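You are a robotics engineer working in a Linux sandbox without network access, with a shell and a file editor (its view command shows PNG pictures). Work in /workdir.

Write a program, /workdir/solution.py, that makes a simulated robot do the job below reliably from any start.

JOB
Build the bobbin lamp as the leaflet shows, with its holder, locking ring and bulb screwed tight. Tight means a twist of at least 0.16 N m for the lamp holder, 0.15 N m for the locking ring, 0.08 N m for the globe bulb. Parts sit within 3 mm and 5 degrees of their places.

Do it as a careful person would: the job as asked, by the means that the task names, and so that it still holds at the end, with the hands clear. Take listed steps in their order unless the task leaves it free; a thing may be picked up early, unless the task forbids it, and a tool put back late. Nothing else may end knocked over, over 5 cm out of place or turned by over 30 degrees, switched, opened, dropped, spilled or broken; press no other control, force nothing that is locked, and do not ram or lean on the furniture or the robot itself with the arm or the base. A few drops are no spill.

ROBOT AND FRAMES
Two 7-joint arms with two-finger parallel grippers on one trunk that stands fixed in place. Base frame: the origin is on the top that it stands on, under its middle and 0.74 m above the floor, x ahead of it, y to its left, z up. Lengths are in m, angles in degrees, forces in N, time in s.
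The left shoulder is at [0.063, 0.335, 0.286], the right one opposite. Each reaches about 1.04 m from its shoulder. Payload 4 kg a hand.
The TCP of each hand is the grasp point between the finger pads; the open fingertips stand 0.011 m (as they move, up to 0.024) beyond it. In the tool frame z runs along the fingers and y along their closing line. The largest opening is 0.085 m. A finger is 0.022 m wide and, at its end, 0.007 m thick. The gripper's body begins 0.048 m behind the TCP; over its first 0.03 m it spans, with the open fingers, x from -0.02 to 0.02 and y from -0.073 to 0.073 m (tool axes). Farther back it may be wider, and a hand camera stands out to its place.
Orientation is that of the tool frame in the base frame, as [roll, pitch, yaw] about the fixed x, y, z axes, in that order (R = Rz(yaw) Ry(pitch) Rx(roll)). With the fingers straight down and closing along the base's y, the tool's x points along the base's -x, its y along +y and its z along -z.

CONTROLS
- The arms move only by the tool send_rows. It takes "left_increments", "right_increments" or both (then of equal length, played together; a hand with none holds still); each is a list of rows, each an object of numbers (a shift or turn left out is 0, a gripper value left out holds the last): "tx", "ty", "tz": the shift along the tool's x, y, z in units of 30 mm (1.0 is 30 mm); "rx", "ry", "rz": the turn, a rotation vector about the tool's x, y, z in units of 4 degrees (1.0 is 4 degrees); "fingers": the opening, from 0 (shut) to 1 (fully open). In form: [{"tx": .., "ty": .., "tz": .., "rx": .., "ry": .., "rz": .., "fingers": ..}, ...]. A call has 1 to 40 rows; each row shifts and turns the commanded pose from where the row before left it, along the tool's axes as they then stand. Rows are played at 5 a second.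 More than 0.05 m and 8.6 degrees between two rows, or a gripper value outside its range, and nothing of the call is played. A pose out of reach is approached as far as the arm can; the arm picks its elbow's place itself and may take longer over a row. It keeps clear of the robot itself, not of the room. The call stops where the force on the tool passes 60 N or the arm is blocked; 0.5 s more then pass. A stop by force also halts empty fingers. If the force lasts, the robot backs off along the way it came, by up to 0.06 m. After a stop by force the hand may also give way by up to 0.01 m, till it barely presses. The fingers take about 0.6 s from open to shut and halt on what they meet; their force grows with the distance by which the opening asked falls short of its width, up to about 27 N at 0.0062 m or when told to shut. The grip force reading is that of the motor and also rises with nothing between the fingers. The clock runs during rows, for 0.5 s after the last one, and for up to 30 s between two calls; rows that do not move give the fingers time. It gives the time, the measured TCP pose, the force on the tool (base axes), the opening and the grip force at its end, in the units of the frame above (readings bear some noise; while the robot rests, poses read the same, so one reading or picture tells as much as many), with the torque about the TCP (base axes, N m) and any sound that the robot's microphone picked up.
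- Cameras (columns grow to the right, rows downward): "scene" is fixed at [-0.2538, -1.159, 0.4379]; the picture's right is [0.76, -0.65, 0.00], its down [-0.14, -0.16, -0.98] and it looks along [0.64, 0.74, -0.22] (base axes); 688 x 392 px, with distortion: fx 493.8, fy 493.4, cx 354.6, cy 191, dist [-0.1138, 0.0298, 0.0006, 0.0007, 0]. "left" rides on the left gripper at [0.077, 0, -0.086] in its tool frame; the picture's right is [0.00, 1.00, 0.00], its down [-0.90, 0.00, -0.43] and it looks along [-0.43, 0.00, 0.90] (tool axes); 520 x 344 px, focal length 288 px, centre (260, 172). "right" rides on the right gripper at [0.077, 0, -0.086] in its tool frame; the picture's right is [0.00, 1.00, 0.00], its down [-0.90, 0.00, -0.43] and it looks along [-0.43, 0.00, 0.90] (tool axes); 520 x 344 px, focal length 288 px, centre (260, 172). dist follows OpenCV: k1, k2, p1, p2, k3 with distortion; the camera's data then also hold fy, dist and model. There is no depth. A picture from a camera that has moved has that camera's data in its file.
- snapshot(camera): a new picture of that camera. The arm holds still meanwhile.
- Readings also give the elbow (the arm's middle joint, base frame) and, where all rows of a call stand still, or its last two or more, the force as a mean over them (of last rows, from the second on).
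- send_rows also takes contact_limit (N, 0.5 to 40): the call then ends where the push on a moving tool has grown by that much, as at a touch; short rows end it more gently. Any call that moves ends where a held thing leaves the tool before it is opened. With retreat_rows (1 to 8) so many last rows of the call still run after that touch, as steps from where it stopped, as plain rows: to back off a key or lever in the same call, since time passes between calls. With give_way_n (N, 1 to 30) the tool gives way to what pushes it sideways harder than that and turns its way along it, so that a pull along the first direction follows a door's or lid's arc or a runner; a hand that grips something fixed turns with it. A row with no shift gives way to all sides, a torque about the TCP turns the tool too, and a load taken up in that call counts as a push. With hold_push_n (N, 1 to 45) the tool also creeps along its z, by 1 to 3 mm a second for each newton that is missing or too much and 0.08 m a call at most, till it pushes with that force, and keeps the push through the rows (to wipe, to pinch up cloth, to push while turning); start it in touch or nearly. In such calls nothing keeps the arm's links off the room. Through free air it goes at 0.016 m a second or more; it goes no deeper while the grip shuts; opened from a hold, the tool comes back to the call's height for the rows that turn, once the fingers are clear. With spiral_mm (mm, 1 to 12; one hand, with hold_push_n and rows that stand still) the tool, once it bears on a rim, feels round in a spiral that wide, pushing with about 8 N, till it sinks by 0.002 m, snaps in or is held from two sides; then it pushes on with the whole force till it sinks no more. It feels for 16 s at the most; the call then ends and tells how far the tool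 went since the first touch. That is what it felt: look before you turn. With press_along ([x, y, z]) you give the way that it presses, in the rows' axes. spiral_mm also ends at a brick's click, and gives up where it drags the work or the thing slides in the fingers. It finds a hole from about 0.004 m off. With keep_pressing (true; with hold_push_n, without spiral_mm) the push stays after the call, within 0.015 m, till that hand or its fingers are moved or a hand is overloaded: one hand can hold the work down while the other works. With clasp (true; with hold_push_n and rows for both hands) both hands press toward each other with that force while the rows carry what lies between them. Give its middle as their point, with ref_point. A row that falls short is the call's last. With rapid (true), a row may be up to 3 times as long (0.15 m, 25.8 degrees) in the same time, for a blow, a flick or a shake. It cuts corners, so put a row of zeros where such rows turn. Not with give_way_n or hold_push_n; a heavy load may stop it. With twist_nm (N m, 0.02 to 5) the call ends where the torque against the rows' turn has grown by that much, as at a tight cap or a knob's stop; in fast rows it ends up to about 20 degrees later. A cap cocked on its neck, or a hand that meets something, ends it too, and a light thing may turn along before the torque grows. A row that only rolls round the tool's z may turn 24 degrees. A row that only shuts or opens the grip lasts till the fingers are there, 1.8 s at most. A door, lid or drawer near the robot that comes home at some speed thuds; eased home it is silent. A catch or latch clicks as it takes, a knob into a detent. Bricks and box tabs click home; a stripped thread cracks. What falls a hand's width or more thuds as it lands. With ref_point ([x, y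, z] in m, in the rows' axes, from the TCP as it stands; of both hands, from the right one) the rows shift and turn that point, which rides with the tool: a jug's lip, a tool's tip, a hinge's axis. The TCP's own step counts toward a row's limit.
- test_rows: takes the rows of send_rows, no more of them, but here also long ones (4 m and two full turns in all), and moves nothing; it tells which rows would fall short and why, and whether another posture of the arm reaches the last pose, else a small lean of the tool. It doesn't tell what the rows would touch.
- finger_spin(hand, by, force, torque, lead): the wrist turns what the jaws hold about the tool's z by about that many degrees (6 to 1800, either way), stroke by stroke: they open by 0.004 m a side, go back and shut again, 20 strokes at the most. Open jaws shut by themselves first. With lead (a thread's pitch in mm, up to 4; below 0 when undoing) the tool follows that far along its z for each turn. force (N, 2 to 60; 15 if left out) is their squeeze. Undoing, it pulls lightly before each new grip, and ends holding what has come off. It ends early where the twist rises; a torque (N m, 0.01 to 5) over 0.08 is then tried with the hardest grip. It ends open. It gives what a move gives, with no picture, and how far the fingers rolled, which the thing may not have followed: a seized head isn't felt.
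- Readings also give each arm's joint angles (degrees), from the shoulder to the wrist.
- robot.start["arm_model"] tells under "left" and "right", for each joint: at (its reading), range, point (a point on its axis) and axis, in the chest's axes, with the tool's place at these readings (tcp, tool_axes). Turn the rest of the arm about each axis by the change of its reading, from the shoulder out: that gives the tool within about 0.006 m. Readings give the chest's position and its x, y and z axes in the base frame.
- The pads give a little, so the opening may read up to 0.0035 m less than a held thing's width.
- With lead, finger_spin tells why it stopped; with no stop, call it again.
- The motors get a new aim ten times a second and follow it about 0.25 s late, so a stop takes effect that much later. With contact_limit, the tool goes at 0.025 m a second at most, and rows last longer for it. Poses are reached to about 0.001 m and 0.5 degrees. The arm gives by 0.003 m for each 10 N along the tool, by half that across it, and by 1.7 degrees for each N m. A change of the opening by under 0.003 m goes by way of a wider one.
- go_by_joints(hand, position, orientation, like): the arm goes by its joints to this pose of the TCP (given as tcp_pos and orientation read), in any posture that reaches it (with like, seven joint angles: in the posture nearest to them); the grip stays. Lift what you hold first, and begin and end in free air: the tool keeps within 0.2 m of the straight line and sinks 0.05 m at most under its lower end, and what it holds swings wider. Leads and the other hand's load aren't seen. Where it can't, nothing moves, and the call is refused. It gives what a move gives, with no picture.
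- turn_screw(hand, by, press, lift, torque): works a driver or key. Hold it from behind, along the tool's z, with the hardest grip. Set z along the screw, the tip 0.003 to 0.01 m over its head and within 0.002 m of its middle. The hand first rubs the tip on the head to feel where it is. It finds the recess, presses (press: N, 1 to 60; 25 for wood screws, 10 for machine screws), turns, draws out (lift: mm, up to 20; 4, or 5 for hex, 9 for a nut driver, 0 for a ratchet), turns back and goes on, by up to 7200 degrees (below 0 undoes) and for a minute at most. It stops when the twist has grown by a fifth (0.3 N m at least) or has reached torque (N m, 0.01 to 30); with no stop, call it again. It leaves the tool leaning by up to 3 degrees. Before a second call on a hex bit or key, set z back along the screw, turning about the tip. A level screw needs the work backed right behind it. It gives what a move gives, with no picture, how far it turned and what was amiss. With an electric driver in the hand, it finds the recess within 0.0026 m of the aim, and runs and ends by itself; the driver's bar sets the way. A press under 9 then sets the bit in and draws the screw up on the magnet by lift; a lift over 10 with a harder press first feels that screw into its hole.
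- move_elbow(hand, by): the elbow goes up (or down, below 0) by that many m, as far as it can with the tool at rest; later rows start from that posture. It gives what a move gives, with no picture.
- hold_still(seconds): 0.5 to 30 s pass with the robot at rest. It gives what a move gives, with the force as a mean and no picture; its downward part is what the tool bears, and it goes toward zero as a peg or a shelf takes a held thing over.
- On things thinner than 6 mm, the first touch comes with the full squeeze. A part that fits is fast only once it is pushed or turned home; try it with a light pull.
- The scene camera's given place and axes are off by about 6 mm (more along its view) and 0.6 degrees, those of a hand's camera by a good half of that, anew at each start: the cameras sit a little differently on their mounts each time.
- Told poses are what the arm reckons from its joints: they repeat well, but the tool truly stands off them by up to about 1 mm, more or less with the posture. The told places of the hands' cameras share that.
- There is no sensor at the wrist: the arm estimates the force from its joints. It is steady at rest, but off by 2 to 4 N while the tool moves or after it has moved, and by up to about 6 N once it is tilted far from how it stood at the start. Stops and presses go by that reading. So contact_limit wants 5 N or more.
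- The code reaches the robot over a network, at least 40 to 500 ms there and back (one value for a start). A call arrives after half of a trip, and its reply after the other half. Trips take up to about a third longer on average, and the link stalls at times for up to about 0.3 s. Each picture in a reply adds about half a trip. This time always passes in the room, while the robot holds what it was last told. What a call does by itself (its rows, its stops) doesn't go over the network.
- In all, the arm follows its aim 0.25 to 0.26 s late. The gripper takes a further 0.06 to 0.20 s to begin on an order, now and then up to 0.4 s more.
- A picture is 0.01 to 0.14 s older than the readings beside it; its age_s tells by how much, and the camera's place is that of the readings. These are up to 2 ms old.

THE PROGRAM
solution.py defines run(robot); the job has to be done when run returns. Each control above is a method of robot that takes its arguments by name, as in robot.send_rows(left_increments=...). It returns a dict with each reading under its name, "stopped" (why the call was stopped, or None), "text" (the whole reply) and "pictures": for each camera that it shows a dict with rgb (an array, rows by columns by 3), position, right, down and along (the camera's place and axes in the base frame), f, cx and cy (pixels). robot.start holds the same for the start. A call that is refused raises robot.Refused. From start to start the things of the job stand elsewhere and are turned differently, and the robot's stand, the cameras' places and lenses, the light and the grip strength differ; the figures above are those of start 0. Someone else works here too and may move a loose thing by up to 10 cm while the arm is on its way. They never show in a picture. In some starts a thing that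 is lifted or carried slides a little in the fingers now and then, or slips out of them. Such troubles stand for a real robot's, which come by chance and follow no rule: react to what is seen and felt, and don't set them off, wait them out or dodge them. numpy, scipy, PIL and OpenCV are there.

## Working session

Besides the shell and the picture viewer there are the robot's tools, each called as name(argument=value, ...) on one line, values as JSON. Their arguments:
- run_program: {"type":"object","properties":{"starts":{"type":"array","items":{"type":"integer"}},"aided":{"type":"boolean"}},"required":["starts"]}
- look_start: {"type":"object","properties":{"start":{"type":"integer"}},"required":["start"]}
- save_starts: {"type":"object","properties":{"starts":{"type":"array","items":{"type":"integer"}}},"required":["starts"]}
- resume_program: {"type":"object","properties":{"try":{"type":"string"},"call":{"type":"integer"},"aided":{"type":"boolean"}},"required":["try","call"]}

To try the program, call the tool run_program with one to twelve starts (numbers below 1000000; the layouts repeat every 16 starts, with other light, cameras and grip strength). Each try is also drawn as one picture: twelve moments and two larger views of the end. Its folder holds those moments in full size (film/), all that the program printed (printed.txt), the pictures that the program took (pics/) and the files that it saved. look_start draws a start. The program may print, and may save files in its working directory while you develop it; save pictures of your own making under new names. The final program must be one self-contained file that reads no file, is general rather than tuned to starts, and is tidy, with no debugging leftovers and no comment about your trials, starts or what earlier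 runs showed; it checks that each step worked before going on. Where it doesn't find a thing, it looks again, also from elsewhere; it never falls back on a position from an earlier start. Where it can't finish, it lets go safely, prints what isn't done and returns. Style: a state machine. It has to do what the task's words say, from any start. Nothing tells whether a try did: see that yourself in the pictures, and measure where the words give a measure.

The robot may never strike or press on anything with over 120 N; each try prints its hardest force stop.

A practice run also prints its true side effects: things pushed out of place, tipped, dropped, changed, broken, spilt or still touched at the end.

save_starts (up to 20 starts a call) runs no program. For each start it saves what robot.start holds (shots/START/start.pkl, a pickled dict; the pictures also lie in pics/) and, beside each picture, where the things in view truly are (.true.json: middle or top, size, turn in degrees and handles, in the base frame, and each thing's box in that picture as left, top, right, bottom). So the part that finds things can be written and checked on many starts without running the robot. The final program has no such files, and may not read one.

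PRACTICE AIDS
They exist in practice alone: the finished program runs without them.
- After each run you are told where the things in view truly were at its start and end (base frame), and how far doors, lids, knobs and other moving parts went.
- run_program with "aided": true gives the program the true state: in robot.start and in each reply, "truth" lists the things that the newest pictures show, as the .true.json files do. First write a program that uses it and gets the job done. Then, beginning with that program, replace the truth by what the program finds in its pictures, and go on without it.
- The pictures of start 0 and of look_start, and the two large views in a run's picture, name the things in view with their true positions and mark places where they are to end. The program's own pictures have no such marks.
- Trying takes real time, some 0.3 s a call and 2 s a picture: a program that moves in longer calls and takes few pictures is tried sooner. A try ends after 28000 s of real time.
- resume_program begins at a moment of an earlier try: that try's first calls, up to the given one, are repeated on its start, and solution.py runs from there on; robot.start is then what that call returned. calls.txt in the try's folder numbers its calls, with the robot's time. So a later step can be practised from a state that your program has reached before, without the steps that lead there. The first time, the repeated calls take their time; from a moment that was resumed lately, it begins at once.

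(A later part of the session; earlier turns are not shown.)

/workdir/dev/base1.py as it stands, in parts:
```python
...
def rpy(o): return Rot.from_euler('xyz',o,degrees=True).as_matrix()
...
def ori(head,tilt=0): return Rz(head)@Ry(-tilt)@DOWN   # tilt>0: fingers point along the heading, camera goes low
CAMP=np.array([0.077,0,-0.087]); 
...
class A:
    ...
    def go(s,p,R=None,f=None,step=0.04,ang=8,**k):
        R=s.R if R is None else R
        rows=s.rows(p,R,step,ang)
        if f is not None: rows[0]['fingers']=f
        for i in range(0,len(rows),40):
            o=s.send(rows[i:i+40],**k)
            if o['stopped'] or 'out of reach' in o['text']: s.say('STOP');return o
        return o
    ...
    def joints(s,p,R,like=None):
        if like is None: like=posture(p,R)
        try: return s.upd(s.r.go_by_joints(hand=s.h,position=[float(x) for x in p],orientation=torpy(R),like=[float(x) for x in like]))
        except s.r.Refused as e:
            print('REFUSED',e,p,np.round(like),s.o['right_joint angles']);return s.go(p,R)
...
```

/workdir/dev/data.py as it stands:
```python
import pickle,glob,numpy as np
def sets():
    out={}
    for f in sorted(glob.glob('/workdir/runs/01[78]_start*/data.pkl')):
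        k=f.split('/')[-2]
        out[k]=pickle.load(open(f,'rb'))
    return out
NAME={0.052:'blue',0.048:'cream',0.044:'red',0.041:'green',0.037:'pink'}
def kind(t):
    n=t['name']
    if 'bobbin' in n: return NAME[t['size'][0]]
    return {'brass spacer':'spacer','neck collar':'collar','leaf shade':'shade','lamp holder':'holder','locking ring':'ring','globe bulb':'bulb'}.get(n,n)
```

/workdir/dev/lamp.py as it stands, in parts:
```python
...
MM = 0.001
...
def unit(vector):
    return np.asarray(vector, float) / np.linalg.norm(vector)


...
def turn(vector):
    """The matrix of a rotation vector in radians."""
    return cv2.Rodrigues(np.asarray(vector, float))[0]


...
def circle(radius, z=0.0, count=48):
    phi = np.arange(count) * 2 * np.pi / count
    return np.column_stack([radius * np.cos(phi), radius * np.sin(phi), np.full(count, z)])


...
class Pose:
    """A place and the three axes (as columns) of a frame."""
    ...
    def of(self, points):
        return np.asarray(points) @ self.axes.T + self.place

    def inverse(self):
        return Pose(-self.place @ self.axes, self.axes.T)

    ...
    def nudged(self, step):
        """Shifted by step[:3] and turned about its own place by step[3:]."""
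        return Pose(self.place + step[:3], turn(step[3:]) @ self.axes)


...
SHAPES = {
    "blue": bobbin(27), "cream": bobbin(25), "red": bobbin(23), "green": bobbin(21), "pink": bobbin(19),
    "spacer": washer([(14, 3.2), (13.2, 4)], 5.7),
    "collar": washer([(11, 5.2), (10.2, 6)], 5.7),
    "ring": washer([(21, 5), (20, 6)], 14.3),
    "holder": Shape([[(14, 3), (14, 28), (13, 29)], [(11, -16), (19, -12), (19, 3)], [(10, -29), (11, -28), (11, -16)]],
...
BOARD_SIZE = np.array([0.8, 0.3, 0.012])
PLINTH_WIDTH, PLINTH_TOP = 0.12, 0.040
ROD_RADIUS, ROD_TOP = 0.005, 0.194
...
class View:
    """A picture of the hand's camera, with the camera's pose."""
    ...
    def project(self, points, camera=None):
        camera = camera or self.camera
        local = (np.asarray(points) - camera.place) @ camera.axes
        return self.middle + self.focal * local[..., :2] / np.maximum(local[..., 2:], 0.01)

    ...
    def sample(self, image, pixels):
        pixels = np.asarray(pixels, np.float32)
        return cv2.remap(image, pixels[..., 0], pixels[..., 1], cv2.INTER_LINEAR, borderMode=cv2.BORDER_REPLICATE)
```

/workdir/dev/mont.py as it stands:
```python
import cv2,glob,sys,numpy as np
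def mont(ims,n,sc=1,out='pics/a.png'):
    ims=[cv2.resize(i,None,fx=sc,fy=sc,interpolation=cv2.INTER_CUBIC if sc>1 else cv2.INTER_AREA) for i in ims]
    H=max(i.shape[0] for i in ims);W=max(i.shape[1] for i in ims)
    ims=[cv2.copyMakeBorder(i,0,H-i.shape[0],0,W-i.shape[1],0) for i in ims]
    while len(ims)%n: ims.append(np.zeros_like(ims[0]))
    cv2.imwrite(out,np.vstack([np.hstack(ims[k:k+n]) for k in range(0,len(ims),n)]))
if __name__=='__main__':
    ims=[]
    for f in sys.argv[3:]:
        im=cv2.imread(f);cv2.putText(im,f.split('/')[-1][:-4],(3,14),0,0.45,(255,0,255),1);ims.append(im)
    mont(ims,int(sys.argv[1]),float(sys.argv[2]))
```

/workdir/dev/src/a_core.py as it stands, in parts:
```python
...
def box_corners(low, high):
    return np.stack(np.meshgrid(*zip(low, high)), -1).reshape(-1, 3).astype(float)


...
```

```bash
cd /workdir && cat > dev/stat.py <<'E'
import sys;sys.path.insert(0,'dev')
from data import *
from lamp import *
np.set_printoptions(precision=2,suppress=True,linewidth=200)
g=np.random.default_rng(0)
B=np.c_[g.uniform(.2,.96,3000),g.uniform(-.32,-.04,3000),np.full(3000,.012)]
T=np.c_[g.uniform(.15,1.1,2000),np.r_[g.uniform(-.02,.04,1500),g.uniform(-.38,-.34,500)],np.zeros(2000)]
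F=np.c_[g.uniform(.15,1.1,2000),g.uniform(-.6,-.42,2000),np.zeros(2000)]
P=np.c_[g.uniform(.53,.63,500),g.uniform(-.2,-.1,500),np.full(500,.04)]
Lf=np.c_[g.uniform(.5,.7,500),g.uniform(.12,.16,500),np.full(500,.08)]
acc={}
def px(v,P):
    uv=v.project(P);ok=(uv[:,0]>0)&(uv[:,0]<519)&(uv[:,1]>0)&(uv[:,1]<210)
    return v.sample(v.rgb,uv[ok][None])[0] if ok.sum() else np.zeros((0,3))
for k,d in sets().items():
    for e in d[:7]:
        v=View(e['pic'],None,0.085);b=np.median(px(v,B),0);gain=np.array([1.12,1,.78])/b
        def add(n,P): acc.setdefault(n,[]).append(px(v,P)*gain)
        add('board',B);add('table',T);add('floor',F);add('plinth',P);add('leaflet',Lf)
        for t in e['truth']:
            n=kind(t)
            if n in SHAPES and t['tilt']<10:
                s=SHAPES[n];r={'ring':(.0165,.019),'collar':(.0075,.009),'spacer':(.008,.011),'holder':(.0095,.0115),'bulb':(0,.015),'shade':(.085,.085)}.get(n,(.010,s.radius-.004))
                Q=np.vstack([circle(rr,s.top if n not in('bulb','shade') else (.0145 if n=='bulb' else zz)) for rr,zz in zip(np.linspace(*r,4),(0,.01,.02,.03))])+t['centre']
                add(n,Q)
for n,a in acc.items():
    a=np.vstack(a).astype('f4');hsv=cv2.cvtColor(a[None],cv2.COLOR_RGB2HSV)[0];hsv[:,0]=(hsv[:,0]+60)%360-60
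    q=np.percentile(hsv,[5,25,50,75,95],axis=0)
    print(f'{n:8}','H',q[:,0].round(),'S',q[:,1],'V',q[:,2])
E
mv dev/stat.py dev/cstat.py; python dev/cstat.py
```

```text
board    H [18. 36. 39. 41. 44.] S [0.24 0.27 0.3  0.35 0.6 ] V [0.55 0.97 1.12 1.18 1.28]
table    H [ -3. 130. 200. 213. 245.] S [0.01 0.02 0.03 0.04 0.39] V [0.71 0.83 0.89 0.95 1.09]
floor    H [ 83.  94. 101. 106. 113.] S [0.12 0.14 0.15 0.16 0.17] V [0.86 0.92 0.97 1.   1.06]
plinth   H [16. 18. 19. 20. 22.] S [0.36 0.39 0.41 0.44 0.52] V [0.44 0.54 0.61 0.67 0.75]
leaflet  H [-26.  22.  39. 227. 281.] S [0.01 0.02 0.02 0.04 0.37] V [0.89 1.26 1.35 1.38 1.45]
spacer   H [37. 43. 47. 50. 53.] S [0.44 0.61 0.69 0.74 0.8 ] V [0.76 1.12 1.26 1.35 1.44]
cream    H [27. 34. 39. 42. 50.] S [0.04 0.07 0.09 0.11 0.19] V [1.16 1.3  1.34 1.36 1.44]
red      H [-5. -4. -3. -2. 12.] S [0.36 0.52 0.59 0.69 0.77] V [0.89 1.09 1.19 1.27 1.35]
green    H [ 83. 126. 129. 131. 133.] S [0.28 0.36 0.42 0.53 0.62] V [0.61 0.76 0.89 0.98 1.11]
collar   H [-33.  38. 193. 212. 234.] S [0.01 0.03 0.06 0.14 0.61] V [0.12 0.34 0.48 0.62 0.84]
shade    H [27. 33. 35. 37. 39.] S [0.33 0.51 0.68 0.81 0.84] V [0.64 0.87 0.98 1.07 1.2 ]
holder   H [-41.  16. 111. 226. 284.] S [0.01 0.02 0.03 0.05 0.13] V [0.81 1.21 1.35 1.42 1.59]
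ring     H [ 33.  38.  55. 186. 204.] S [0.02 0.05 0.12 0.22 0.33] V [0.22 0.37 0.51 0.59 0.93]
bulb     H [-39. 215. 230. 244. 277.] S [0.01 0.02 0.04 0.05 0.09] V [1.28 1.38 1.45 1.51 1.64]
blue     H [214. 215. 217. 218. 221.] S [0.35 0.46 0.55 0.61 0.74] V [0.83 1.06 1.13 1.19 1.26]
pink     H [-34. -24. -19. -14.  32.] S [0.19 0.22 0.27 0.31 0.37] V [1.   1.23 1.31 1.37 1.46]
```

```bash
cd /workdir && cat > dev/src/b2_hand.py <<'E'


# ---------------------------------------------------------------- the hand

FULL_OPENING = 0.085
CAMERA_AT = np.array([0.077, 0.0, -0.087])
CAMERA_LOOK = unit([-0.43, 0.0, 0.903])


def fingertip(opening):
    """How far the fingertips stand beyond the TCP."""
    return np.sqrt(0.0571 ** 2 - (min(opening, FULL_OPENING) / 2 - 0.0049) ** 2) - 0.032


def finger_blocks(opening):
    """The fingers and their links as convex blocks: (half width along x, corners in y and z)."""
    y, tip = opening / 2, fingertip(opening)
    pad = [(y, tip), (y + 0.007, tip), (y + 0.014, tip - 0.034), (y + 0.014, tip - 0.04), (y, tip - 0.04)]
    links = [(y + 0.002, tip - 0.041), (y + 0.014, tip - 0.036), (y + 0.031, tip - 0.048),
             (0.073, -0.072), (0.073, -0.095), (0.0, -0.095), (0.0, -0.066)]
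    return [(half, np.array(corners) * [side, 1])
            for side in (1, -1) for half, corners in ((0.011, pad), (0.02, links))]
E
cat > dev/src/c_view.py <<'E'


# ---------------------------------------------------------------- seeing

# Each tone is a range of hue (degrees), saturation and brightness (the board's green channel is 1).
TONES = {
    "blue": ((190, 245), (0.22, 2), (0.1, 9)),
    "red": ((-20, 8), (0.42, 2), (0.25, 9)),
    "green": ((110, 160), (0.24, 2), (0.1, 9)),
    "pink": ((-45, 5), (0.13, 0.48), (0.55, 9)),
    "cream": ((10, 75), (0.03, 0.19), (1.1, 9)),
    "brass": ((33, 65), (0.53, 2), (0.3, 9)),
    "orange": ((22, 43), (0.53, 2), (0.3, 9)),
    "white": (None, (-1, 0.13), (1.12, 9)),
    "black": (None, (-1, 0.6), (-1, 0.66)),
    "walnut": ((0, 28), (0.2, 0.62), (-1, 0.88)),
    "beech": ((30, 56), (0.18, 0.5), (0.65, 9)),
}
BOARD_COLOUR = np.array([1.12, 1.0, 0.78])


def between(values, limits, softness):
    return np.clip(np.minimum(values - limits[0], limits[1] - values) / softness + 0.5, 0, 1)


class View:
    """A picture of the hand's camera, with the camera's pose."""

    def __init__(self, picture, hand, opening):
        axes = np.column_stack([picture["right"], picture["down"], picture["along"]])
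        self.told = Pose(np.array(picture["position"], float), Rotation.from_matrix(axes).as_matrix())
        self.camera = self.told
        self.hand, self.opening = hand, opening
        self.focal, self.middle = picture["f"], np.array([picture["cx"], picture["cy"]]) - 0.5
        self.rgb = cv2.GaussianBlur(np.asarray(picture["rgb"], np.float32), (0, 0), 0.7)
        self.size = np.array(self.rgb.shape[1::-1])
        self.hsv, self.tones, self.free = None, {}, None

    def balance(self, gains):
        self.rgb = self.rgb * np.float32(gains)
        self.hsv, self.tones = cv2.cvtColor(self.rgb, cv2.COLOR_RGB2HSV), {}

    def tone(self, name):
        """How well each pixel fits a tone, from 0 to 1."""
        if name not in self.tones:
            hue, saturation, brightness = TONES[name]
            fit = between(self.hsv[..., 1], saturation, 0.08) * between(self.hsv[..., 2], brightness, 0.2)
            if hue:
                fit *= between((self.hsv[..., 0] + 70) % 360 - 70, hue, 8)
            self.tones[name] = fit
        return self.tones[name]

    def mounted(self, mount):
        return self.told * Pose(mount[:3], turn(mount[3:]))

    def remount(self, mount, margin):
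        """Corrects the camera's pose and masks the fingers, with a margin in pixels."""
        self.camera = self.mounted(mount)
        self.free = np.ones(self.rgb.shape[:2], np.float32)
        for half, corners in finger_blocks(self.opening):
            block = [(x, y, z) for x in (-half, half) for y, z in corners]
            self.paint(self.free, self.hand.of(block), 0, margin)

    def paint(self, image, points, value, margin=0):
        """Fills the convex outline of these points."""
        hull = cv2.convexHull(np.clip(self.project(points), -4000, 4000).round().astype(np.int32))
        cv2.fillConvexPoly(image, hull, value)
        if margin:
            cv2.polylines(image, [hull], True, value, 2 * margin)

    def project(self, points, camera=None):
        camera = camera or self.camera
        local = (np.asarray(points) - camera.place) @ camera.axes
        return self.middle + self.focal * local[..., :2] / np.maximum(local[..., 2:], 0.01)

    def ground(self, pixels, height):
        """Where the rays of these pixels meet a level plane."""
        flat = (np.asarray(pixels, float) - self.middle) / self.focal
        rays = np.concatenate([flat, np.ones_like(flat[..., :1])], -1) @ self.camera.axes.T
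        return self.camera.place + rays * (height - self.camera.place[2]) / np.minimum(rays[..., 2:], -0.02)

    def sample(self, image, pixels):
        pixels = np.asarray(pixels, np.float32)
        if pixels.ndim == 2:
            return self.sample(image, pixels[:, None])[:, 0]
        return cv2.remap(image, pixels[..., 0], pixels[..., 1], cv2.INTER_LINEAR)

    def shows(self, points):
        """Which of these points are in the picture and not behind the fingers."""
        pixels = self.project(points)
        inside = np.all((pixels > 4) & (pixels < self.size - 5), axis=1)
        return inside & (self.sample(self.free, pixels) > 0.99)


@dataclass
class Edges:
    """Points on a model's edges, each with its outward normal in the picture and the edge found along it."""
    points: np.ndarray
    normals: np.ndarray
    found: np.ndarray
    weights: np.ndarray

    def misses(self, pixels):
        return np.sum((pixels - self.found) * self.normals, axis=1)


def outline(view, points, count):
    """Evenly spread points on the outline of a convex body, their normals in the picture, and that outline."""
    pixels = view.project(points).astype(np.float32)
    ring = cv2.convexHull(pixels, returnPoints=False)[:, 0]
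    sides = pixels[np.roll(ring, -1)] - pixels[ring]
    lengths = np.linalg.norm(sides, axis=1) + 1e-9
    ends = np.cumsum(lengths)
    along = (np.arange(count) + 0.5) * ends[-1] / count
    side = np.searchsorted(ends, along)
    share = ((ends[side] - along) / lengths[side])[:, None]
    spread = share * points[ring[side]] + (1 - share) * points[np.roll(ring, -1)[side]]
    return spread, sides[side, ::-1] * [1, -1] / lengths[side, None], pixels[ring]


def within(polygon, pixels, margin):
    """Which pixels lie inside a convex outline, or less than the margin outside it."""
    sides = np.roll(polygon, -1, axis=0) - polygon
    normals = sides[:, ::-1] * [1, -1] / (np.linalg.norm(sides, axis=1, keepdims=True) + 1e-9)
    return np.max(pixels @ normals.T - np.sum(polygon * normals, axis=1), axis=1) < margin


def find_edges(view, points, normals, inner, reach):
    """Looks along each normal for a step in colour, above all one where the image 'inner' falls."""
    pixels = view.project(points)
    steps = np.arange(-reach - 2, reach + 2.1, 0.5)
    lines = pixels[:, None] + steps[:, None] * normals[:, None]
    colours, likeness = view.sample(view.rgb, lines), view.sample(inner, lines)
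    slope = np.linalg.norm(colours[:, 5:-3] - colours[:, 3:-5], axis=2)
    strength = slope * (0.15 + np.clip(likeness[:, :-8] - likeness[:, 8:], -0.14, 1))
    steps = steps[4:-4]
    best = 1 + np.argmax((strength * np.exp(-0.5 * (steps / reach) ** 2))[:, 1:-1], axis=1)
    before, peak, after = (strength[np.arange(len(best)), best + k] for k in (-1, 0, 1))
    offset = steps[best] + np.clip(0.25 * (after - before) / np.maximum(2 * peak - before - after, 1e-6), -0.5, 0.5)
    weights = np.minimum(peak / 0.05, 1) * view.shows(points)
    return Edges(points, normals, pixels + offset[:, None] * normals, weights)


def robust_step(misses, weights, size, slack, prior):
    """The step that brings misses(step) (pixels) and prior(step) nearest to zero, heedless of outliers."""
    probes = np.eye(size) * 1e-5
    start, held = misses(np.zeros(size)), prior(np.zeros(size))
    slopes = np.column_stack([misses(probe) - start for probe in probes]) / 1e-5
    pulls = np.column_stack([prior(probe) - held for probe in probes]) / 1e-5
    step = np.zeros(size)
    for _ in range(5):
        trust = weights / (1 + ((start + slopes @ step) / slack) ** 2) ** 2
        weighted = slopes.T * trust
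        step = -np.linalg.solve(weighted @ slopes + pulls.T @ pulls, weighted @ start + pulls.T @ held)
    return step
E
cat > dev/build.sh <<'E'
cd /workdir; cat $(ls dev/src/*.py | LC_ALL=C sort -t/ -k3) > dev/lamp.py
E
mv dev/src/b_kit.py dev/src/b1_kit.py; sh dev/build.sh
cat > dev/tl.py <<'E'
import sys;sys.path.insert(0,'/workdir/dev')
from data import *
from lamp import *
from mont import mont
np.set_printoptions(precision=4,suppress=True,linewidth=200)
def mk(e):
    o=e['o'];hand=Pose(np.array(o['right_tcp_pos']),Rotation.from_euler('xyz',o['right_orientation'],degrees=True).as_matrix())
    return View(e['pic'],hand,o['right_gripper_width'])
def show(v,sc=1):
    im=np.clip(v.rgb[...,::-1]*165,0,255).astype('u1')
    return cv2.resize(im,None,fx=sc,fy=sc,interpolation=cv2.INTER_CUBIC)
def dots(im,px,col,sc=1,r=1):
    for p in px: cv2.circle(im,tuple(np.round(((np.clip(p,-999,2000)+.5)*sc-.5)*16).astype(int)),int(r*16),col,-1,cv2.LINE_AA,4)
E
python - <<'E'
import sys;sys.path.insert(0,'dev')
from tl import *
S=sets();print(list(S))
e=S['017_start16'][1];v=mk(e)
print((v.hand.inverse()*v.told).place,(v.hand.inverse()*v.told).axes)
for k in S:
    print(k,np.mean([(mk(e).hand.inverse()*mk(e).told).place for e in S[k][:7]],0),np.mean([(mk(e).hand.inverse()*mk(e).told).z for e in S[k][:7]],0),S[k][0]['pic']['f'])
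E
```

```text
['017_start16', '017_start17', '017_start18', '017_start19', '017_start22', '017_start23', '017_start25', '017_start29', '018_start17', '018_start22', '018_start25', '018_start34']
[ 0.0769  0.0009 -0.0869] [[ 0.001  -0.902  -0.4317]
 [ 1.      0.0012 -0.0001]
 [ 0.0006 -0.4317  0.902 ]]
017_start16 [ 0.0771  0.0005 -0.0868] [-0.4313  0.0002  0.9022] 288.0
017_start17 [ 0.0775  0.     -0.0871] [-0.4302 -0.0003  0.9027] 288.0
017_start18 [ 0.0766  0.0004 -0.0873] [-0.4292 -0.0003  0.9032] 288.0
017_start19 [ 0.0772  0.0004 -0.0869] [-0.429   0.0001  0.9033] 288.0
017_start22 [ 0.0761  0.0001 -0.0845] [-0.4291 -0.0006  0.9032] 288.0
017_start23 [ 0.0773  0.     -0.0868] [-0.4298  0.      0.9029] 288.0
017_start25 [ 0.0767 -0.0002 -0.0871] [-0.4304 -0.0014  0.9026] 288.0
017_start29 [ 0.077  -0.0005 -0.0869] [-0.4307 -0.0001  0.9025] 288.0
018_start17 [ 0.0774  0.     -0.0871] [-0.4301 -0.0005  0.9028] 288.0
018_start22 [ 0.0761  0.0002 -0.0845] [-0.4292 -0.0003  0.9032] 288.0
018_start25 [ 0.0766 -0.0005 -0.0871] [-0.4299 -0.0005  0.9029] 288.0
018_start34 [ 0.0773  0.0002 -0.0869] [-0.4302 -0.0019  0.9027] 288.0
```

```bash
cd /workdir && cat dev/base1.py > solution.py && cat >> solution.py <<'E'
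def run(robot):
    L=A(robot,'left');R=A(robot,'right')
    L.go([0.37,0.25,0.45],ori(30))
    def rep(tag,p,Q):
        s=tag.ljust(8)
        for k in range(3):
            o=R.o if k==0 else robot.snapshot(camera='right') if k==1 else robot.hold_still(seconds=1.0)
            if k==1 and tag=='j0':print(list(o))
            if 'right_tcp_pos' in o:
                s+=' | %.1f %s %s'%(o['clock'],np.round((np.array(o['right_tcp_pos'])-p)*1e3,1),np.round(np.degrees(Rot.from_matrix(rpy(o['right_orientation'])@Q.T).as_rotvec()),1))
            if k==1:
                c=o['pictures']['right'];s+=' cam %s'%np.round((c['position']-p-Q@CAMP)*1e3,1)
        print(s)
    R.go([R.p[0],R.p[1],0.34])
    p=np.array([0.58,-0.151,0.30]);Q=ori(200)
    R.joints(p,Q);rep('j0',p,Q)
    def mv(d,tag,Q2=None,**k):
        nonlocal p,Q
        R.p=p;R.R=Q;p=p+d;Q=Q if Q2 is None else Q2;R.go(p,Q,**k);rep(tag,p,Q)
    mv([0,0,-0.05],'down');mv([0.001,0,0],'x+1');mv([0.001,0,0],'x+1');mv([-0.001,0,0],'x-1');mv([0,0.001,0],'y+1');mv([0,-0.0005,0],'y-.5');mv([0,0,0],'zero')
    mv([0,0,-0.02],'down',step=0.005,contact_limit=6);mv([0,0,0.06],'up');mv([-0.2,-0.1,0],'far');mv([0,0,-0.2],'low');mv([0,0,0.2],'up');mv([0.2,0.1,0],'back',ori(260,20));mv([0,0,-0.03],'down',step=0.01)
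    p=np.array([0.58,-0.151,0.30]);Q=ori(200);R.joints(p,Q);rep('j1',p,Q)
    print(robot.start['arm_model']['right'])
E
```

```text
(no output)
```

run_program(starts=[17])

```text
start 17: the program ran to its end; ended at 60 s after 50 calls; force stops 0; side effects: none; picture: runs/019_start17/film.png
truly, at the start (base frame, m): wooden bobbin middle [0.21, -0.263, 0.022], turned -176.0 degrees; brass spacer middle [0.45, -0.276, 0.024], turned 0.0 degrees; wooden bobbin middle [0.459, -0.108, 0.022], turned 61.0 degrees; brass spacer middle [0.39, -0.276, 0.024], turned 0.0 degrees; wooden bobbin middle [0.658, -0.341, 0.017], turned 0.0 degrees; brass spacer middle [0.33, -0.276, 0.024], turned 0.0 degrees; wooden bobbin middle [0.561, -0.34, 0.017], turned 18.0 degrees; brass spacer middle [0.27, -0.276, 0.024], turned 0.0 degrees; wooden bobbin middle [0.326, -0.094, 0.022], turned -27.0 degrees; neck collar middle [0.26, -0.362, 0.006], turned 154.0 degrees; leaf shade middle [0.866, -0.072, 0.061], turned -105.0 degrees; lamp holder middle [0.732, -0.344, 0.029], turned 67.0 degrees; locking ring middle [0.698, -0.082, 0.018], turned -145.0 degrees; globe bulb middle [0.546, -0.254, 0.05], turned -117.0 degrees; lamp plinth middle [0.58, -0.151, 0.103], turned 0.0 degrees; lamp board middle [0.58, -0.181, 0.015], turned 0.0 degrees
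truly, at the end (base frame, m): wooden bobbin middle [0.21, -0.263, 0.022], turned -176.0 degrees; brass spacer middle [0.45, -0.276, 0.024], turned 0.0 degrees; wooden bobbin middle [0.459, -0.108, 0.022], turned 61.0 degrees; brass spacer middle [0.39, -0.276, 0.024], turned 0.0 degrees; wooden bobbin middle [0.658, -0.341, 0.017], turned 0.0 degrees; brass spacer middle [0.33, -0.276, 0.024], turned 0.0 degrees; wooden bobbin middle [0.561, -0.34, 0.017], turned 18.0 degrees; brass spacer middle [0.27, -0.276, 0.024], turned 0.0 degrees; wooden bobbin middle [0.326, -0.094, 0.022], turned -27.0 degrees; neck collar middle [0.26, -0.362, 0.006], turned 154.0 degrees; leaf shade middle [0.866, -0.072, 0.061], turned -105.0 degrees; lamp holder middle [0.732, -0.344, 0.029], turned 67.0 degrees; locking ring middle [0.698, -0.082, 0.018], turned -145.0 degrees; globe bulb middle [0.546, -0.254, 0.05], turned -117.0 degrees; lamp plinth middle [0.58, -0.151, 0.103], turned 0.0 degrees; lamp board middle [0.58, -0.181, 0.015], turned 0.0 degrees
', 'taken', 'pictures']
j0       | 11.7 [-0.1  0.3  0.1] [-0.3 -0.1 -0.1] cam [0.5 0.5 0. ] | 13.5 [-0.2  0.1  0.2] [-0.2 -0.1 -0.1]
down     | 14.5 [ 0.3  0.3 -0.3] [-0.3 -0.1 -0.1] cam [ 0.6  0.5 -0.3] | 16.3 [ 0.1  0.1 -0.1] [-0.2 -0.1 -0.1]
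x+1      | 17.1 [ 0.2 -0.2  0.2] [-0.2 -0.1 -0.1] cam [ 0.6 -0.3 -0.1] | 18.8 [ 0.1 -0.1  0.2] [-0.2 -0.1 -0.1]
x+1      | 19.6 [0.3 0.3 0. ] [-0.2  0.  -0.1] cam [ 0.7  0.3 -0.3] | 21.4 [0.  0.2 0.3] [-0.2 -0.1 -0.1]
x-1      | 22.2 [0.3 0.6 0.2] [-0.2 -0.1 -0.1] cam [0.8 0.7 0.3] | 24.0 [0.3 0.6 0.2] [-0.2 -0.1 -0.1]
y+1      | 24.8 [ 0.3 -0.4  0.2] [-0.2 -0.1 -0.1] cam [ 0.8 -0.3  0.3] | 26.5 [ 0.3 -0.4  0.2] [-0.2 -0.1 -0.1]
y-.5     | 27.3 [0.3 0.1 0.2] [-0.2 -0.1 -0.1] cam [0.9 0.2 0.3] | 29.1 [0.3 0.1 0.2] [-0.2 -0.1 -0.1]
zero     | 29.9 [0.3 0.1 0.2] [-0.2 -0.1 -0.1] cam [0.9 0.2 0.3] | 31.7 [0.3 0.1 0.2] [-0.2 -0.1 -0.1]
down     | 33.1 [-0.1 -0.1 -0.7] [-0.2  0.  -0.1] cam [ 0.5  0.1 -0.4] | 34.8 [ 0.  -0.1 -0.3] [-0.2 -0.1 -0.1]
up       | 35.9 [ 0.2  0.1 -0.2] [-0.2 -0.2 -0.1] cam [0.7 0.2 0.7] | 37.6 [0.2 0.2 0.2] [-0.2 -0.1 -0.1]
far      | 39.6 [ 0.3 -0.5 -0. ] [-0.2 -0.2 -0.1] cam [ 0.5 -0.5 -0. ] | 41.3 [ 0.6 -0.1 -0.2] [-0.2 -0.1 -0.1]
low      | 42.9 [-0.2 -0.1 -0.6] [-0.3  0.1 -0.1] cam [ 0.4 -0.2 -0.5] | 44.7 [-0.1 -0.4 -0.3] [-0.2 -0.1 -0.1]
up       | 46.3 [-0.3 -0.7 -0. ] [ 0.2 -0.2 -0.1] cam [ 0.3 -1.   0.2] | 48.1 [-0.2 -0.6 -0.4] [ 0.   0.  -0.1]
back     | 50.3 [ 0.  -0.2 -0.4] [0.2 0.4 0.1] cam [ 0.6 -0.6 -0.3] | 52.0 [-0.2 -0.4  0.1] [0.2 0.2 0. ]
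down     | 53.4 [ 0.1 -0.2 -0.3] [0.2 0.2 0. ] cam [ 0.7 -1.   0.1] | 55.2 [ 0.1 -0.2 -0.2] [0.2 0.1 0.1]
j1       | 58.4 [0.6 0.  0. ] [-0.2  0.   0. ] cam [1.1 0.5 0. ] | 60.2 [ 0.4  0.1 -0.2] [-0.2  0.   0.1]
{'at': [-17.51, 0.87, 11.82, 94.93, -0.17, 84.34, -150.72], 'range': [[-175.0, 175.0], [-126.0, 126.0], [-175.0, 175.0], [2.0, 145.0], [-175.0, 175.0], [-117.0, 117.0], [-175.0, 175.0]], 'point': [[0.06, -0.33, -0.1283], [0.0584, -0.3351, 0.0], [0.0595, -0.3422, 0.2104], [0.0656, -0.3376, 0.4207], [0.2495, -0.4336, 0.3997], [0.3415, -0.4851, 0.3891], [0.3413, -0.4848, 0.2216]], 'axis': [[0.0, 0.0, 1.0], [0.301, 0.9536, 0.0], [-0.0144, 0.0045, -0.9999], [0.4898, 0.8718, -0.0031], [-0.8672, 0.4876, 0.1006], [0.4901, 0.8717, -0.0001], [0.0018, -0.0009, 1.0]], 'slides': [False, False, False, False, False, False, False], 'tcp': [0.341, -0.4847, 0.0796], 'tool_axes': [[-1.0, 0.0011, 0.0018], [0.0011, 1.0, 0.0009], [-0.0018, 0.0009, -1.0]]}
```

```bash
cd /workdir
cat > dev/src/d_bench.py <<'E'


# ---------------------------------------------------------------- board, plinth and camera mount

BOARD_TOP = np.array([[-1, -1, 2], [1, -1, 2], [1, 1, 2], [-1, 1, 2]]) * BOARD_SIZE / 2
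PLINTH = np.vstack([circle(radius, z, 16) + [x, y, 0]
                    for x in (-0.056, 0.056) for y in (-0.056, 0.056)
                    for radius, z in ((0.004, BOARD_SIZE[2] + 0.002), (0.004, PLINTH_TOP - 0.002), (0.002, PLINTH_TOP))])
ROD = np.vstack([circle(ROD_RADIUS, PLINTH_TOP), circle(ROD_RADIUS, ROD_TOP - MM), circle(ROD_RADIUS - MM, ROD_TOP)])


def level_pose(x, y, yaw):
    return Pose(np.array([x, y, 0.0]), turn([0, 0, yaw]))


def blobs(mask, least):
    """The pixels of each connected patch of a mask, largest first."""
    mask = cv2.morphologyEx(mask.astype(np.uint8), cv2.MORPH_OPEN, np.ones((2, 2), np.uint8))
    count, labels, stats, _ = cv2.connectedComponentsWithStats(mask, connectivity=4)
    order = 1 + np.argsort(-stats[1:count, cv2.CC_STAT_AREA])
    return [np.argwhere(labels == k)[:, ::-1] for k in order if stats[k, cv2.CC_STAT_AREA] >= least]


def board_gains(view):
    """The gains that give the board its true colour, or None where little of it shows."""
    hue, saturation, brightness = cv2.split(cv2.cvtColor(view.rgb, cv2.COLOR_RGB2HSV))
    wood = (abs(hue - 42) < 14) & (abs(saturation - 0.33) < 0.14) & (brightness > 0.8 * np.median(brightness))
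    return BOARD_COLOUR / np.median(view.rgb[wood], axis=0) if wood.mean() > 0.06 else None


def rectangle(views, tone, height, size):
    """The level pose of the rectangle of this tone and size that the views show together, or None."""
    cell, corner = 0.003, np.array([0.0, -0.7])
    grid = np.stack(np.meshgrid(np.arange(430), np.arange(400)), -1) * cell + corner
    points = np.dstack([grid, np.full(grid.shape[:2], height)])
    votes = seen = 0
    for view in views:
        pixels = view.project(points)
        votes += view.sample(view.tone(tone) * view.free, pixels)
        seen += view.sample(view.free, pixels)
    mask = cv2.morphologyEx(np.uint8(votes > 0.4 * seen + 0.1), cv2.MORPH_OPEN, np.ones((5, 5), np.uint8))
    for patch in blobs(mask, 0.4 * size[0] * size[1] / cell ** 2):
        middle, (length, width), yaw = cv2.minAreaRect(np.float32(patch * cell + corner))
        if width > length:
            length, width, yaw = width, length, yaw + 90
        if abs(length - size[0]) < 0.03 and abs(width - size[1]) < 0.03:
            return level_pose(*middle, np.radians((yaw + 90) % 180 - 90))
    return None


def board_edges(view, board, reach):
    corners = board.of(BOARD_TOP)
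    sides = [np.linspace(a, b, int(np.linalg.norm(b - a) / 0.012))[1:-1] for a, b in zip(corners, np.roll(corners, -1, 0))]
    ways = np.vstack([np.gradient(view.project(side), axis=0) for side in sides])
    normals = ways[:, ::-1] * [-1, 1] / np.linalg.norm(ways, axis=1, keepdims=True)
    return find_edges(view, np.vstack(sides), normals, view.tone("beech"), reach)


def plinth_edges(view, plinth, reach):
    points, normals, _ = outline(view, plinth.of(PLINTH), 90)
    return find_edges(view, points, normals, view.tone("walnut"), reach)


def rod_edges(view, plinth, reach):
    points, normals, _ = outline(view, plinth.of(ROD), 90)
    return find_edges(view, points, normals, view.tone("brass"), reach)


def calibrate(views, board, plinth):
    """Fits the camera's mount together with board and plinth. Returns them and the share of edges that fit."""
    mount = np.zeros(6)
    stiffness = 0.5 / np.array([0.003] * 3 + [0.007] * 3)
    for reach in (12, 8, 5, 3, 2, 2):
        found = []
        for view in views:
            view.remount(mount, reach + 2)
            found += [(view, 0, board_edges(view, board, reach)), (view, 1, plinth_edges(view, plinth, reach))]
            if reach < 8:
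                found.append((view, 1, rod_edges(view, plinth, reach)))

        def moved(step):
            return [body.nudged(np.array([x, y, 0, 0, 0, yaw]))
                    for body, (x, y, yaw) in ((board, step[6:9]), (plinth, step[9:]))]

        def misses(step):
            shifts = [new * old.inverse() for new, old in zip(moved(step), (board, plinth))]
            return np.concatenate([edges.misses(view.project(shifts[k].of(edges.points), view.mounted(mount + step[:6])))
                                   for view, k, edges in found])

        weights = np.concatenate([edges.weights for _, _, edges in found])
        step = robust_step(misses, weights, 12, reach * 0.6, lambda s: np.r_[(mount + s[:6]) * stiffness, s[6:]])
        share = np.average(abs(misses(step)) < 1, weights=weights)
        mount, (board, plinth) = mount + step[:6], moved(step)
    return mount, board, plinth, share
E
sh dev/build.sh
cat >> dev/tl.py <<'E'
def views_of(d,n=7):
    vs=[mk(e) for e in d]
    ms=[v.hand.inverse()*v.told for v in vs[:7]]
    M=Pose(np.mean([m.place for m in ms],0),Rotation.from_matrix([m.axes for m in ms]).mean().as_matrix())
    for v in vs:
        v.hand=v.told*M.inverse();g=board_gains(v);v.balance(g if g is not None else np.full(3,1/160));v.remount(np.zeros(6),12)
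    return vs
def calib(d):
    vs=views_of(d)
    b=rectangle(vs[:4],'beech',0.012,BOARD_SIZE);p=rectangle(vs[:4],'walnut',0.04,(0.12,0.12))
    m,b,p,sh=calibrate(vs[:7],b,p)
    for v in vs: v.remount(m,3)
    return vs,m,b,p,sh
E
cat > dev/t1.py <<'E'
from tl import *
import time
for k,d in sets().items():
    t=time.time();vs,m,b,p,sh=calib(d)
    yaw=lambda q:round(np.degrees(np.arctan2(q.axes[1,0],q.axes[0,0])),2)
    print(k,(m[:3]*1e3).round(2),np.degrees(m[3:]).round(2),(b.place[:2]*1e3).round(1),yaw(b),(p.place[:2]*1e3).round(1),yaw(p),round(sh,2),round(time.time()-t,1))
    if k==sys.argv[1]:
        ims=[]
        for v in [vs[i] for i in (1,4,5,6)]:
            im=show(v,2)
            for f,q in((board_edges,b),(plinth_edges,p),(rod_edges,p)):
                e=f(v,q,2);dots(im,v.project(e.points),(0,0,255),2);dots(im,e.found[e.weights>.5],(0,255,0),2)
            im[cv2.resize(v.free,None,fx=2,fy=2)<.5]+=np.uint8([60,0,0]);ims.append(im)
        mont(ims,2,1)
E
python dev/t1.py 017_start25
```

```text
017_start16 [-0.27  0.39 -3.47] [0.33 0.28 0.15] [ 579.4 -182. ] -0.01 [ 579.6 -151.7] -0.04 0.91 0.3
017_start17 [ 1.37  3.25 -2.61] [0.19 0.09 0.08] [ 579.2 -182.3] 0.01 [ 579.8 -152. ] -90.02 0.93 0.3
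017_start18 [-0.68  0.45  0.35] [ 0.04 -0.14 -0.21] [ 579.9 -182.1] -0.01 [ 579.6 -151.7] -90.05 0.92 0.2
017_start19 [ 2.3  -2.96 -0.45] [-0.21  0.03 -0.42] [ 581.9 -181.9] -0.07 [ 581.1 -151.6] -0.14 0.92 0.2
017_start22 [ -0.45  -2.79 -11.18] [-0.2  -0.16 -0.04] [ 581.3 -182.2] -0.01 [ 580.7 -152.1] -0.06 0.92 0.2
017_start23 [-0.82  1.38 -3.52] [-0.07 -0.02 -0.16] [ 580.7 -180.7] 0.06 [ 580.6 -150.6] -89.95 0.91 0.2
017_start25 [-3.23 -2.68  2.69] [ 0.09 -0.06  0.15] [ 579.  -179.9] 0.1 [ 579.  -150.1] -89.9 0.94 0.2
017_start29 [ 1.59 -2.42  2.63] [-0.06  0.14  0.05] [ 578.9 -180.4] 0.02 [ 579.5 -150.3] -0.01 0.92 0.2
018_start17 [ 1.49  3.04 -2.67] [0.18 0.08 0.13] [ 579.  -182.5] -0.04 [ 579.8 -152.1] -0.06 0.92 0.3
018_start22 [ -0.42  -3.08 -11.29] [-0.24 -0.17 -0.02] [ 581.3 -182.2] -0.01 [ 581. -152.] -0.06 0.93 0.3
018_start25 [-2.96 -2.79  2.7 ] [ 0.07 -0.08  0.14] [ 579.1 -179.9] 0.12 [ 579.1 -150.1] -89.89 0.94 0.2
018_start34 [-2.1   0.95 -0.28] [ 0.16 -0.13  0.08] [ 581.5 -180. ] -0.03 [ 581.  -150.2] 0.0 0.92 0.3
```

View /workdir/pics/a.png

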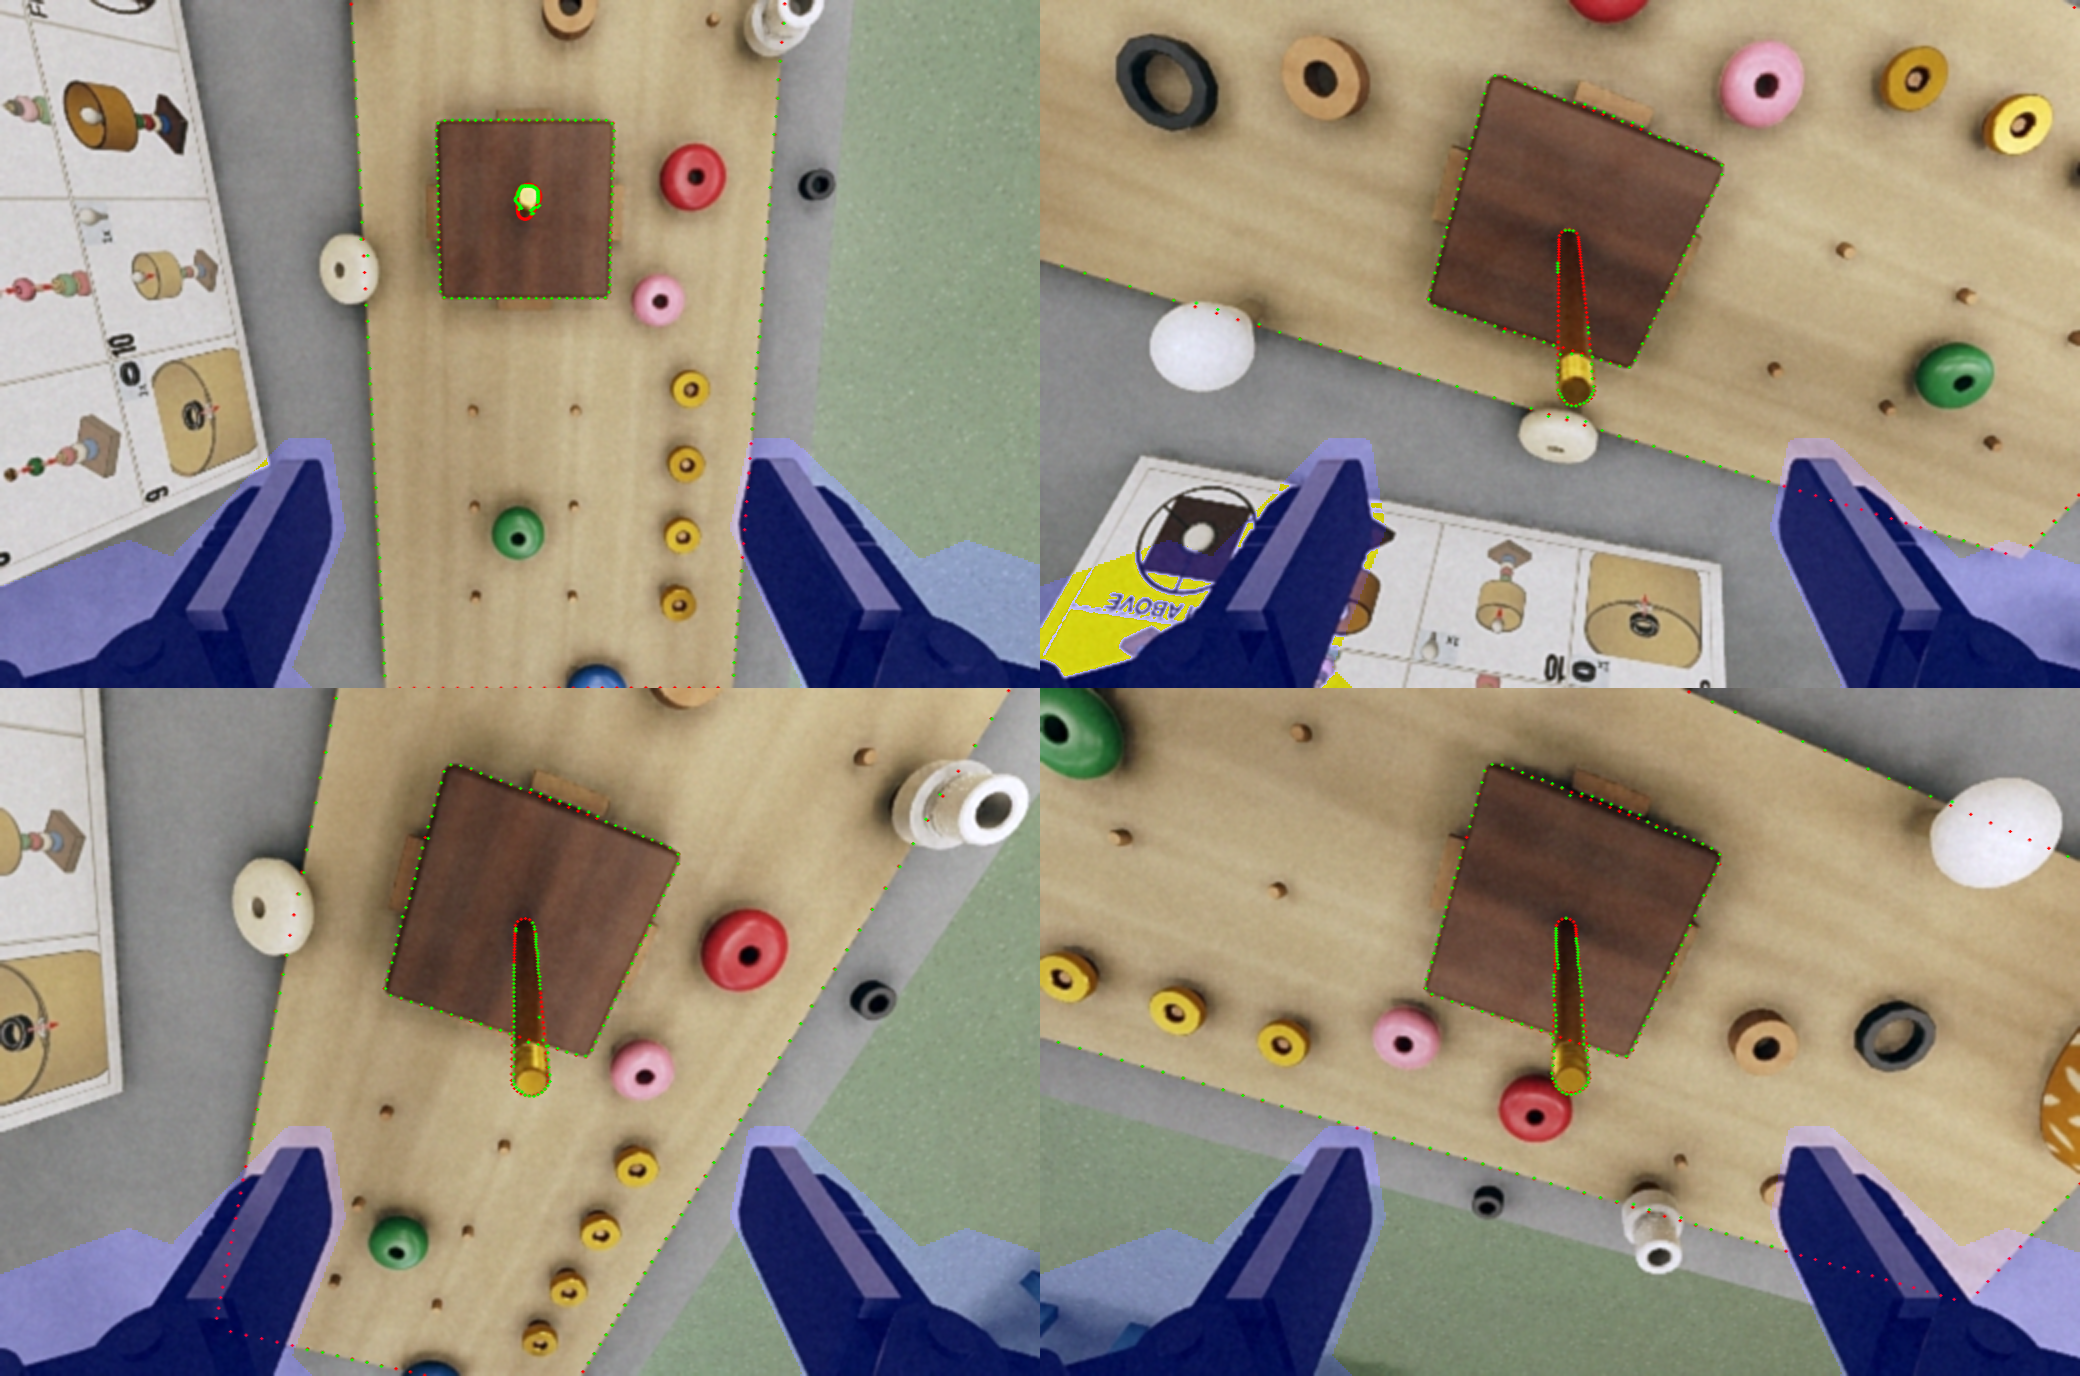

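```bash
cd /workdir && cat > dev/t2.py <<'E'
from tl import *
ims=[]
for k,d in sets().items():
    vs,m,b,p,sh=calib(d)
    out=[]
    for side in(1,-1):
        r=[]
        for v in vs[:7]:
            w=v.opening/2;tip=fingertip(v.opening);v.free[:]=1
            # tip edge (near side), inner tip edge, inner far edge
            segs=[((.011,w+.002,tip),(.011,w+.006,tip),(0,0,1)),((.008,w,tip),(-.008,w,tip),(0,-1,1)),((-.011,w,tip-.004),(-.011,w,tip-.03),(-1,-1,0))]
            rr=[]
            for a,c,n in segs:
                P=v.hand.of(np.linspace(a,c,12)*[1,side,1]);px=v.project(P);t=unit(px[-1]-px[0]);nn=np.array([t[1],-t[0]])
                if nn@(v.project(P[0]+1e-3*v.hand.axes@(np.array(n)*[1,side,1]))-px[0])<0: nn=-nn
                e=find_edges(v,P,np.tile(nn,(12,1)),v.tone('black'),5);rr.append(-np.median(e.misses(px)))
            r.append(rr)
        out+=list(np.median(r,0))
    print(k,np.round(out,2))
    if k in('017_start22','017_start25','017_start17'):
        v=vs[5];im=show(v,4);w=v.opening/2;tip=fingertip(v.opening)
        for s in(1,-1): dots(im,v.project(v.hand.of(box_corners((-.011,w,tip-.038),(.011,w+.007,tip))*[1,s,1])),(0,0,255),4,3)
        ims.append(np.hstack([im[800:1376,200:760],im[800:1376,1380:1940]]))
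mont(ims,2,0.8)
E
python dev/t2.py
```

```text
017_start16 [-5.   -2.11 -1.37 -5.   -0.75  0.19]
017_start17 [-4.06 -1.98 -0.8  -5.   -1.5  -0.03]
017_start18 [-0.98 -2.35 -0.86 -0.19 -0.91  0.52]
017_start19 [-5.   -2.47 -2.27 -4.95  0.65  0.78]
017_start22 [-4.64 -1.   -0.85 -4.02 -0.49 -0.54]
017_start23 [-5.   -1.37 -0.66 -5.   -1.15 -0.52]
017_start25 [-0.54 -0.37  0.99 -0.4  -2.86 -1.48]
017_start29 [ 0.04 -1.13  0.58 -1.52 -3.48 -1.35]
018_start17 [-4.44 -2.1  -1.04 -5.   -1.32  0.06]
018_start22 [-4.19 -1.23 -1.25 -3.48 -0.3  -0.62]
018_start25 [-3.49 -0.5   0.58 -0.35 -2.48 -1.11]
018_start34 [-4.32 -0.44 -0.61 -5.   -1.28 -1.21]
```

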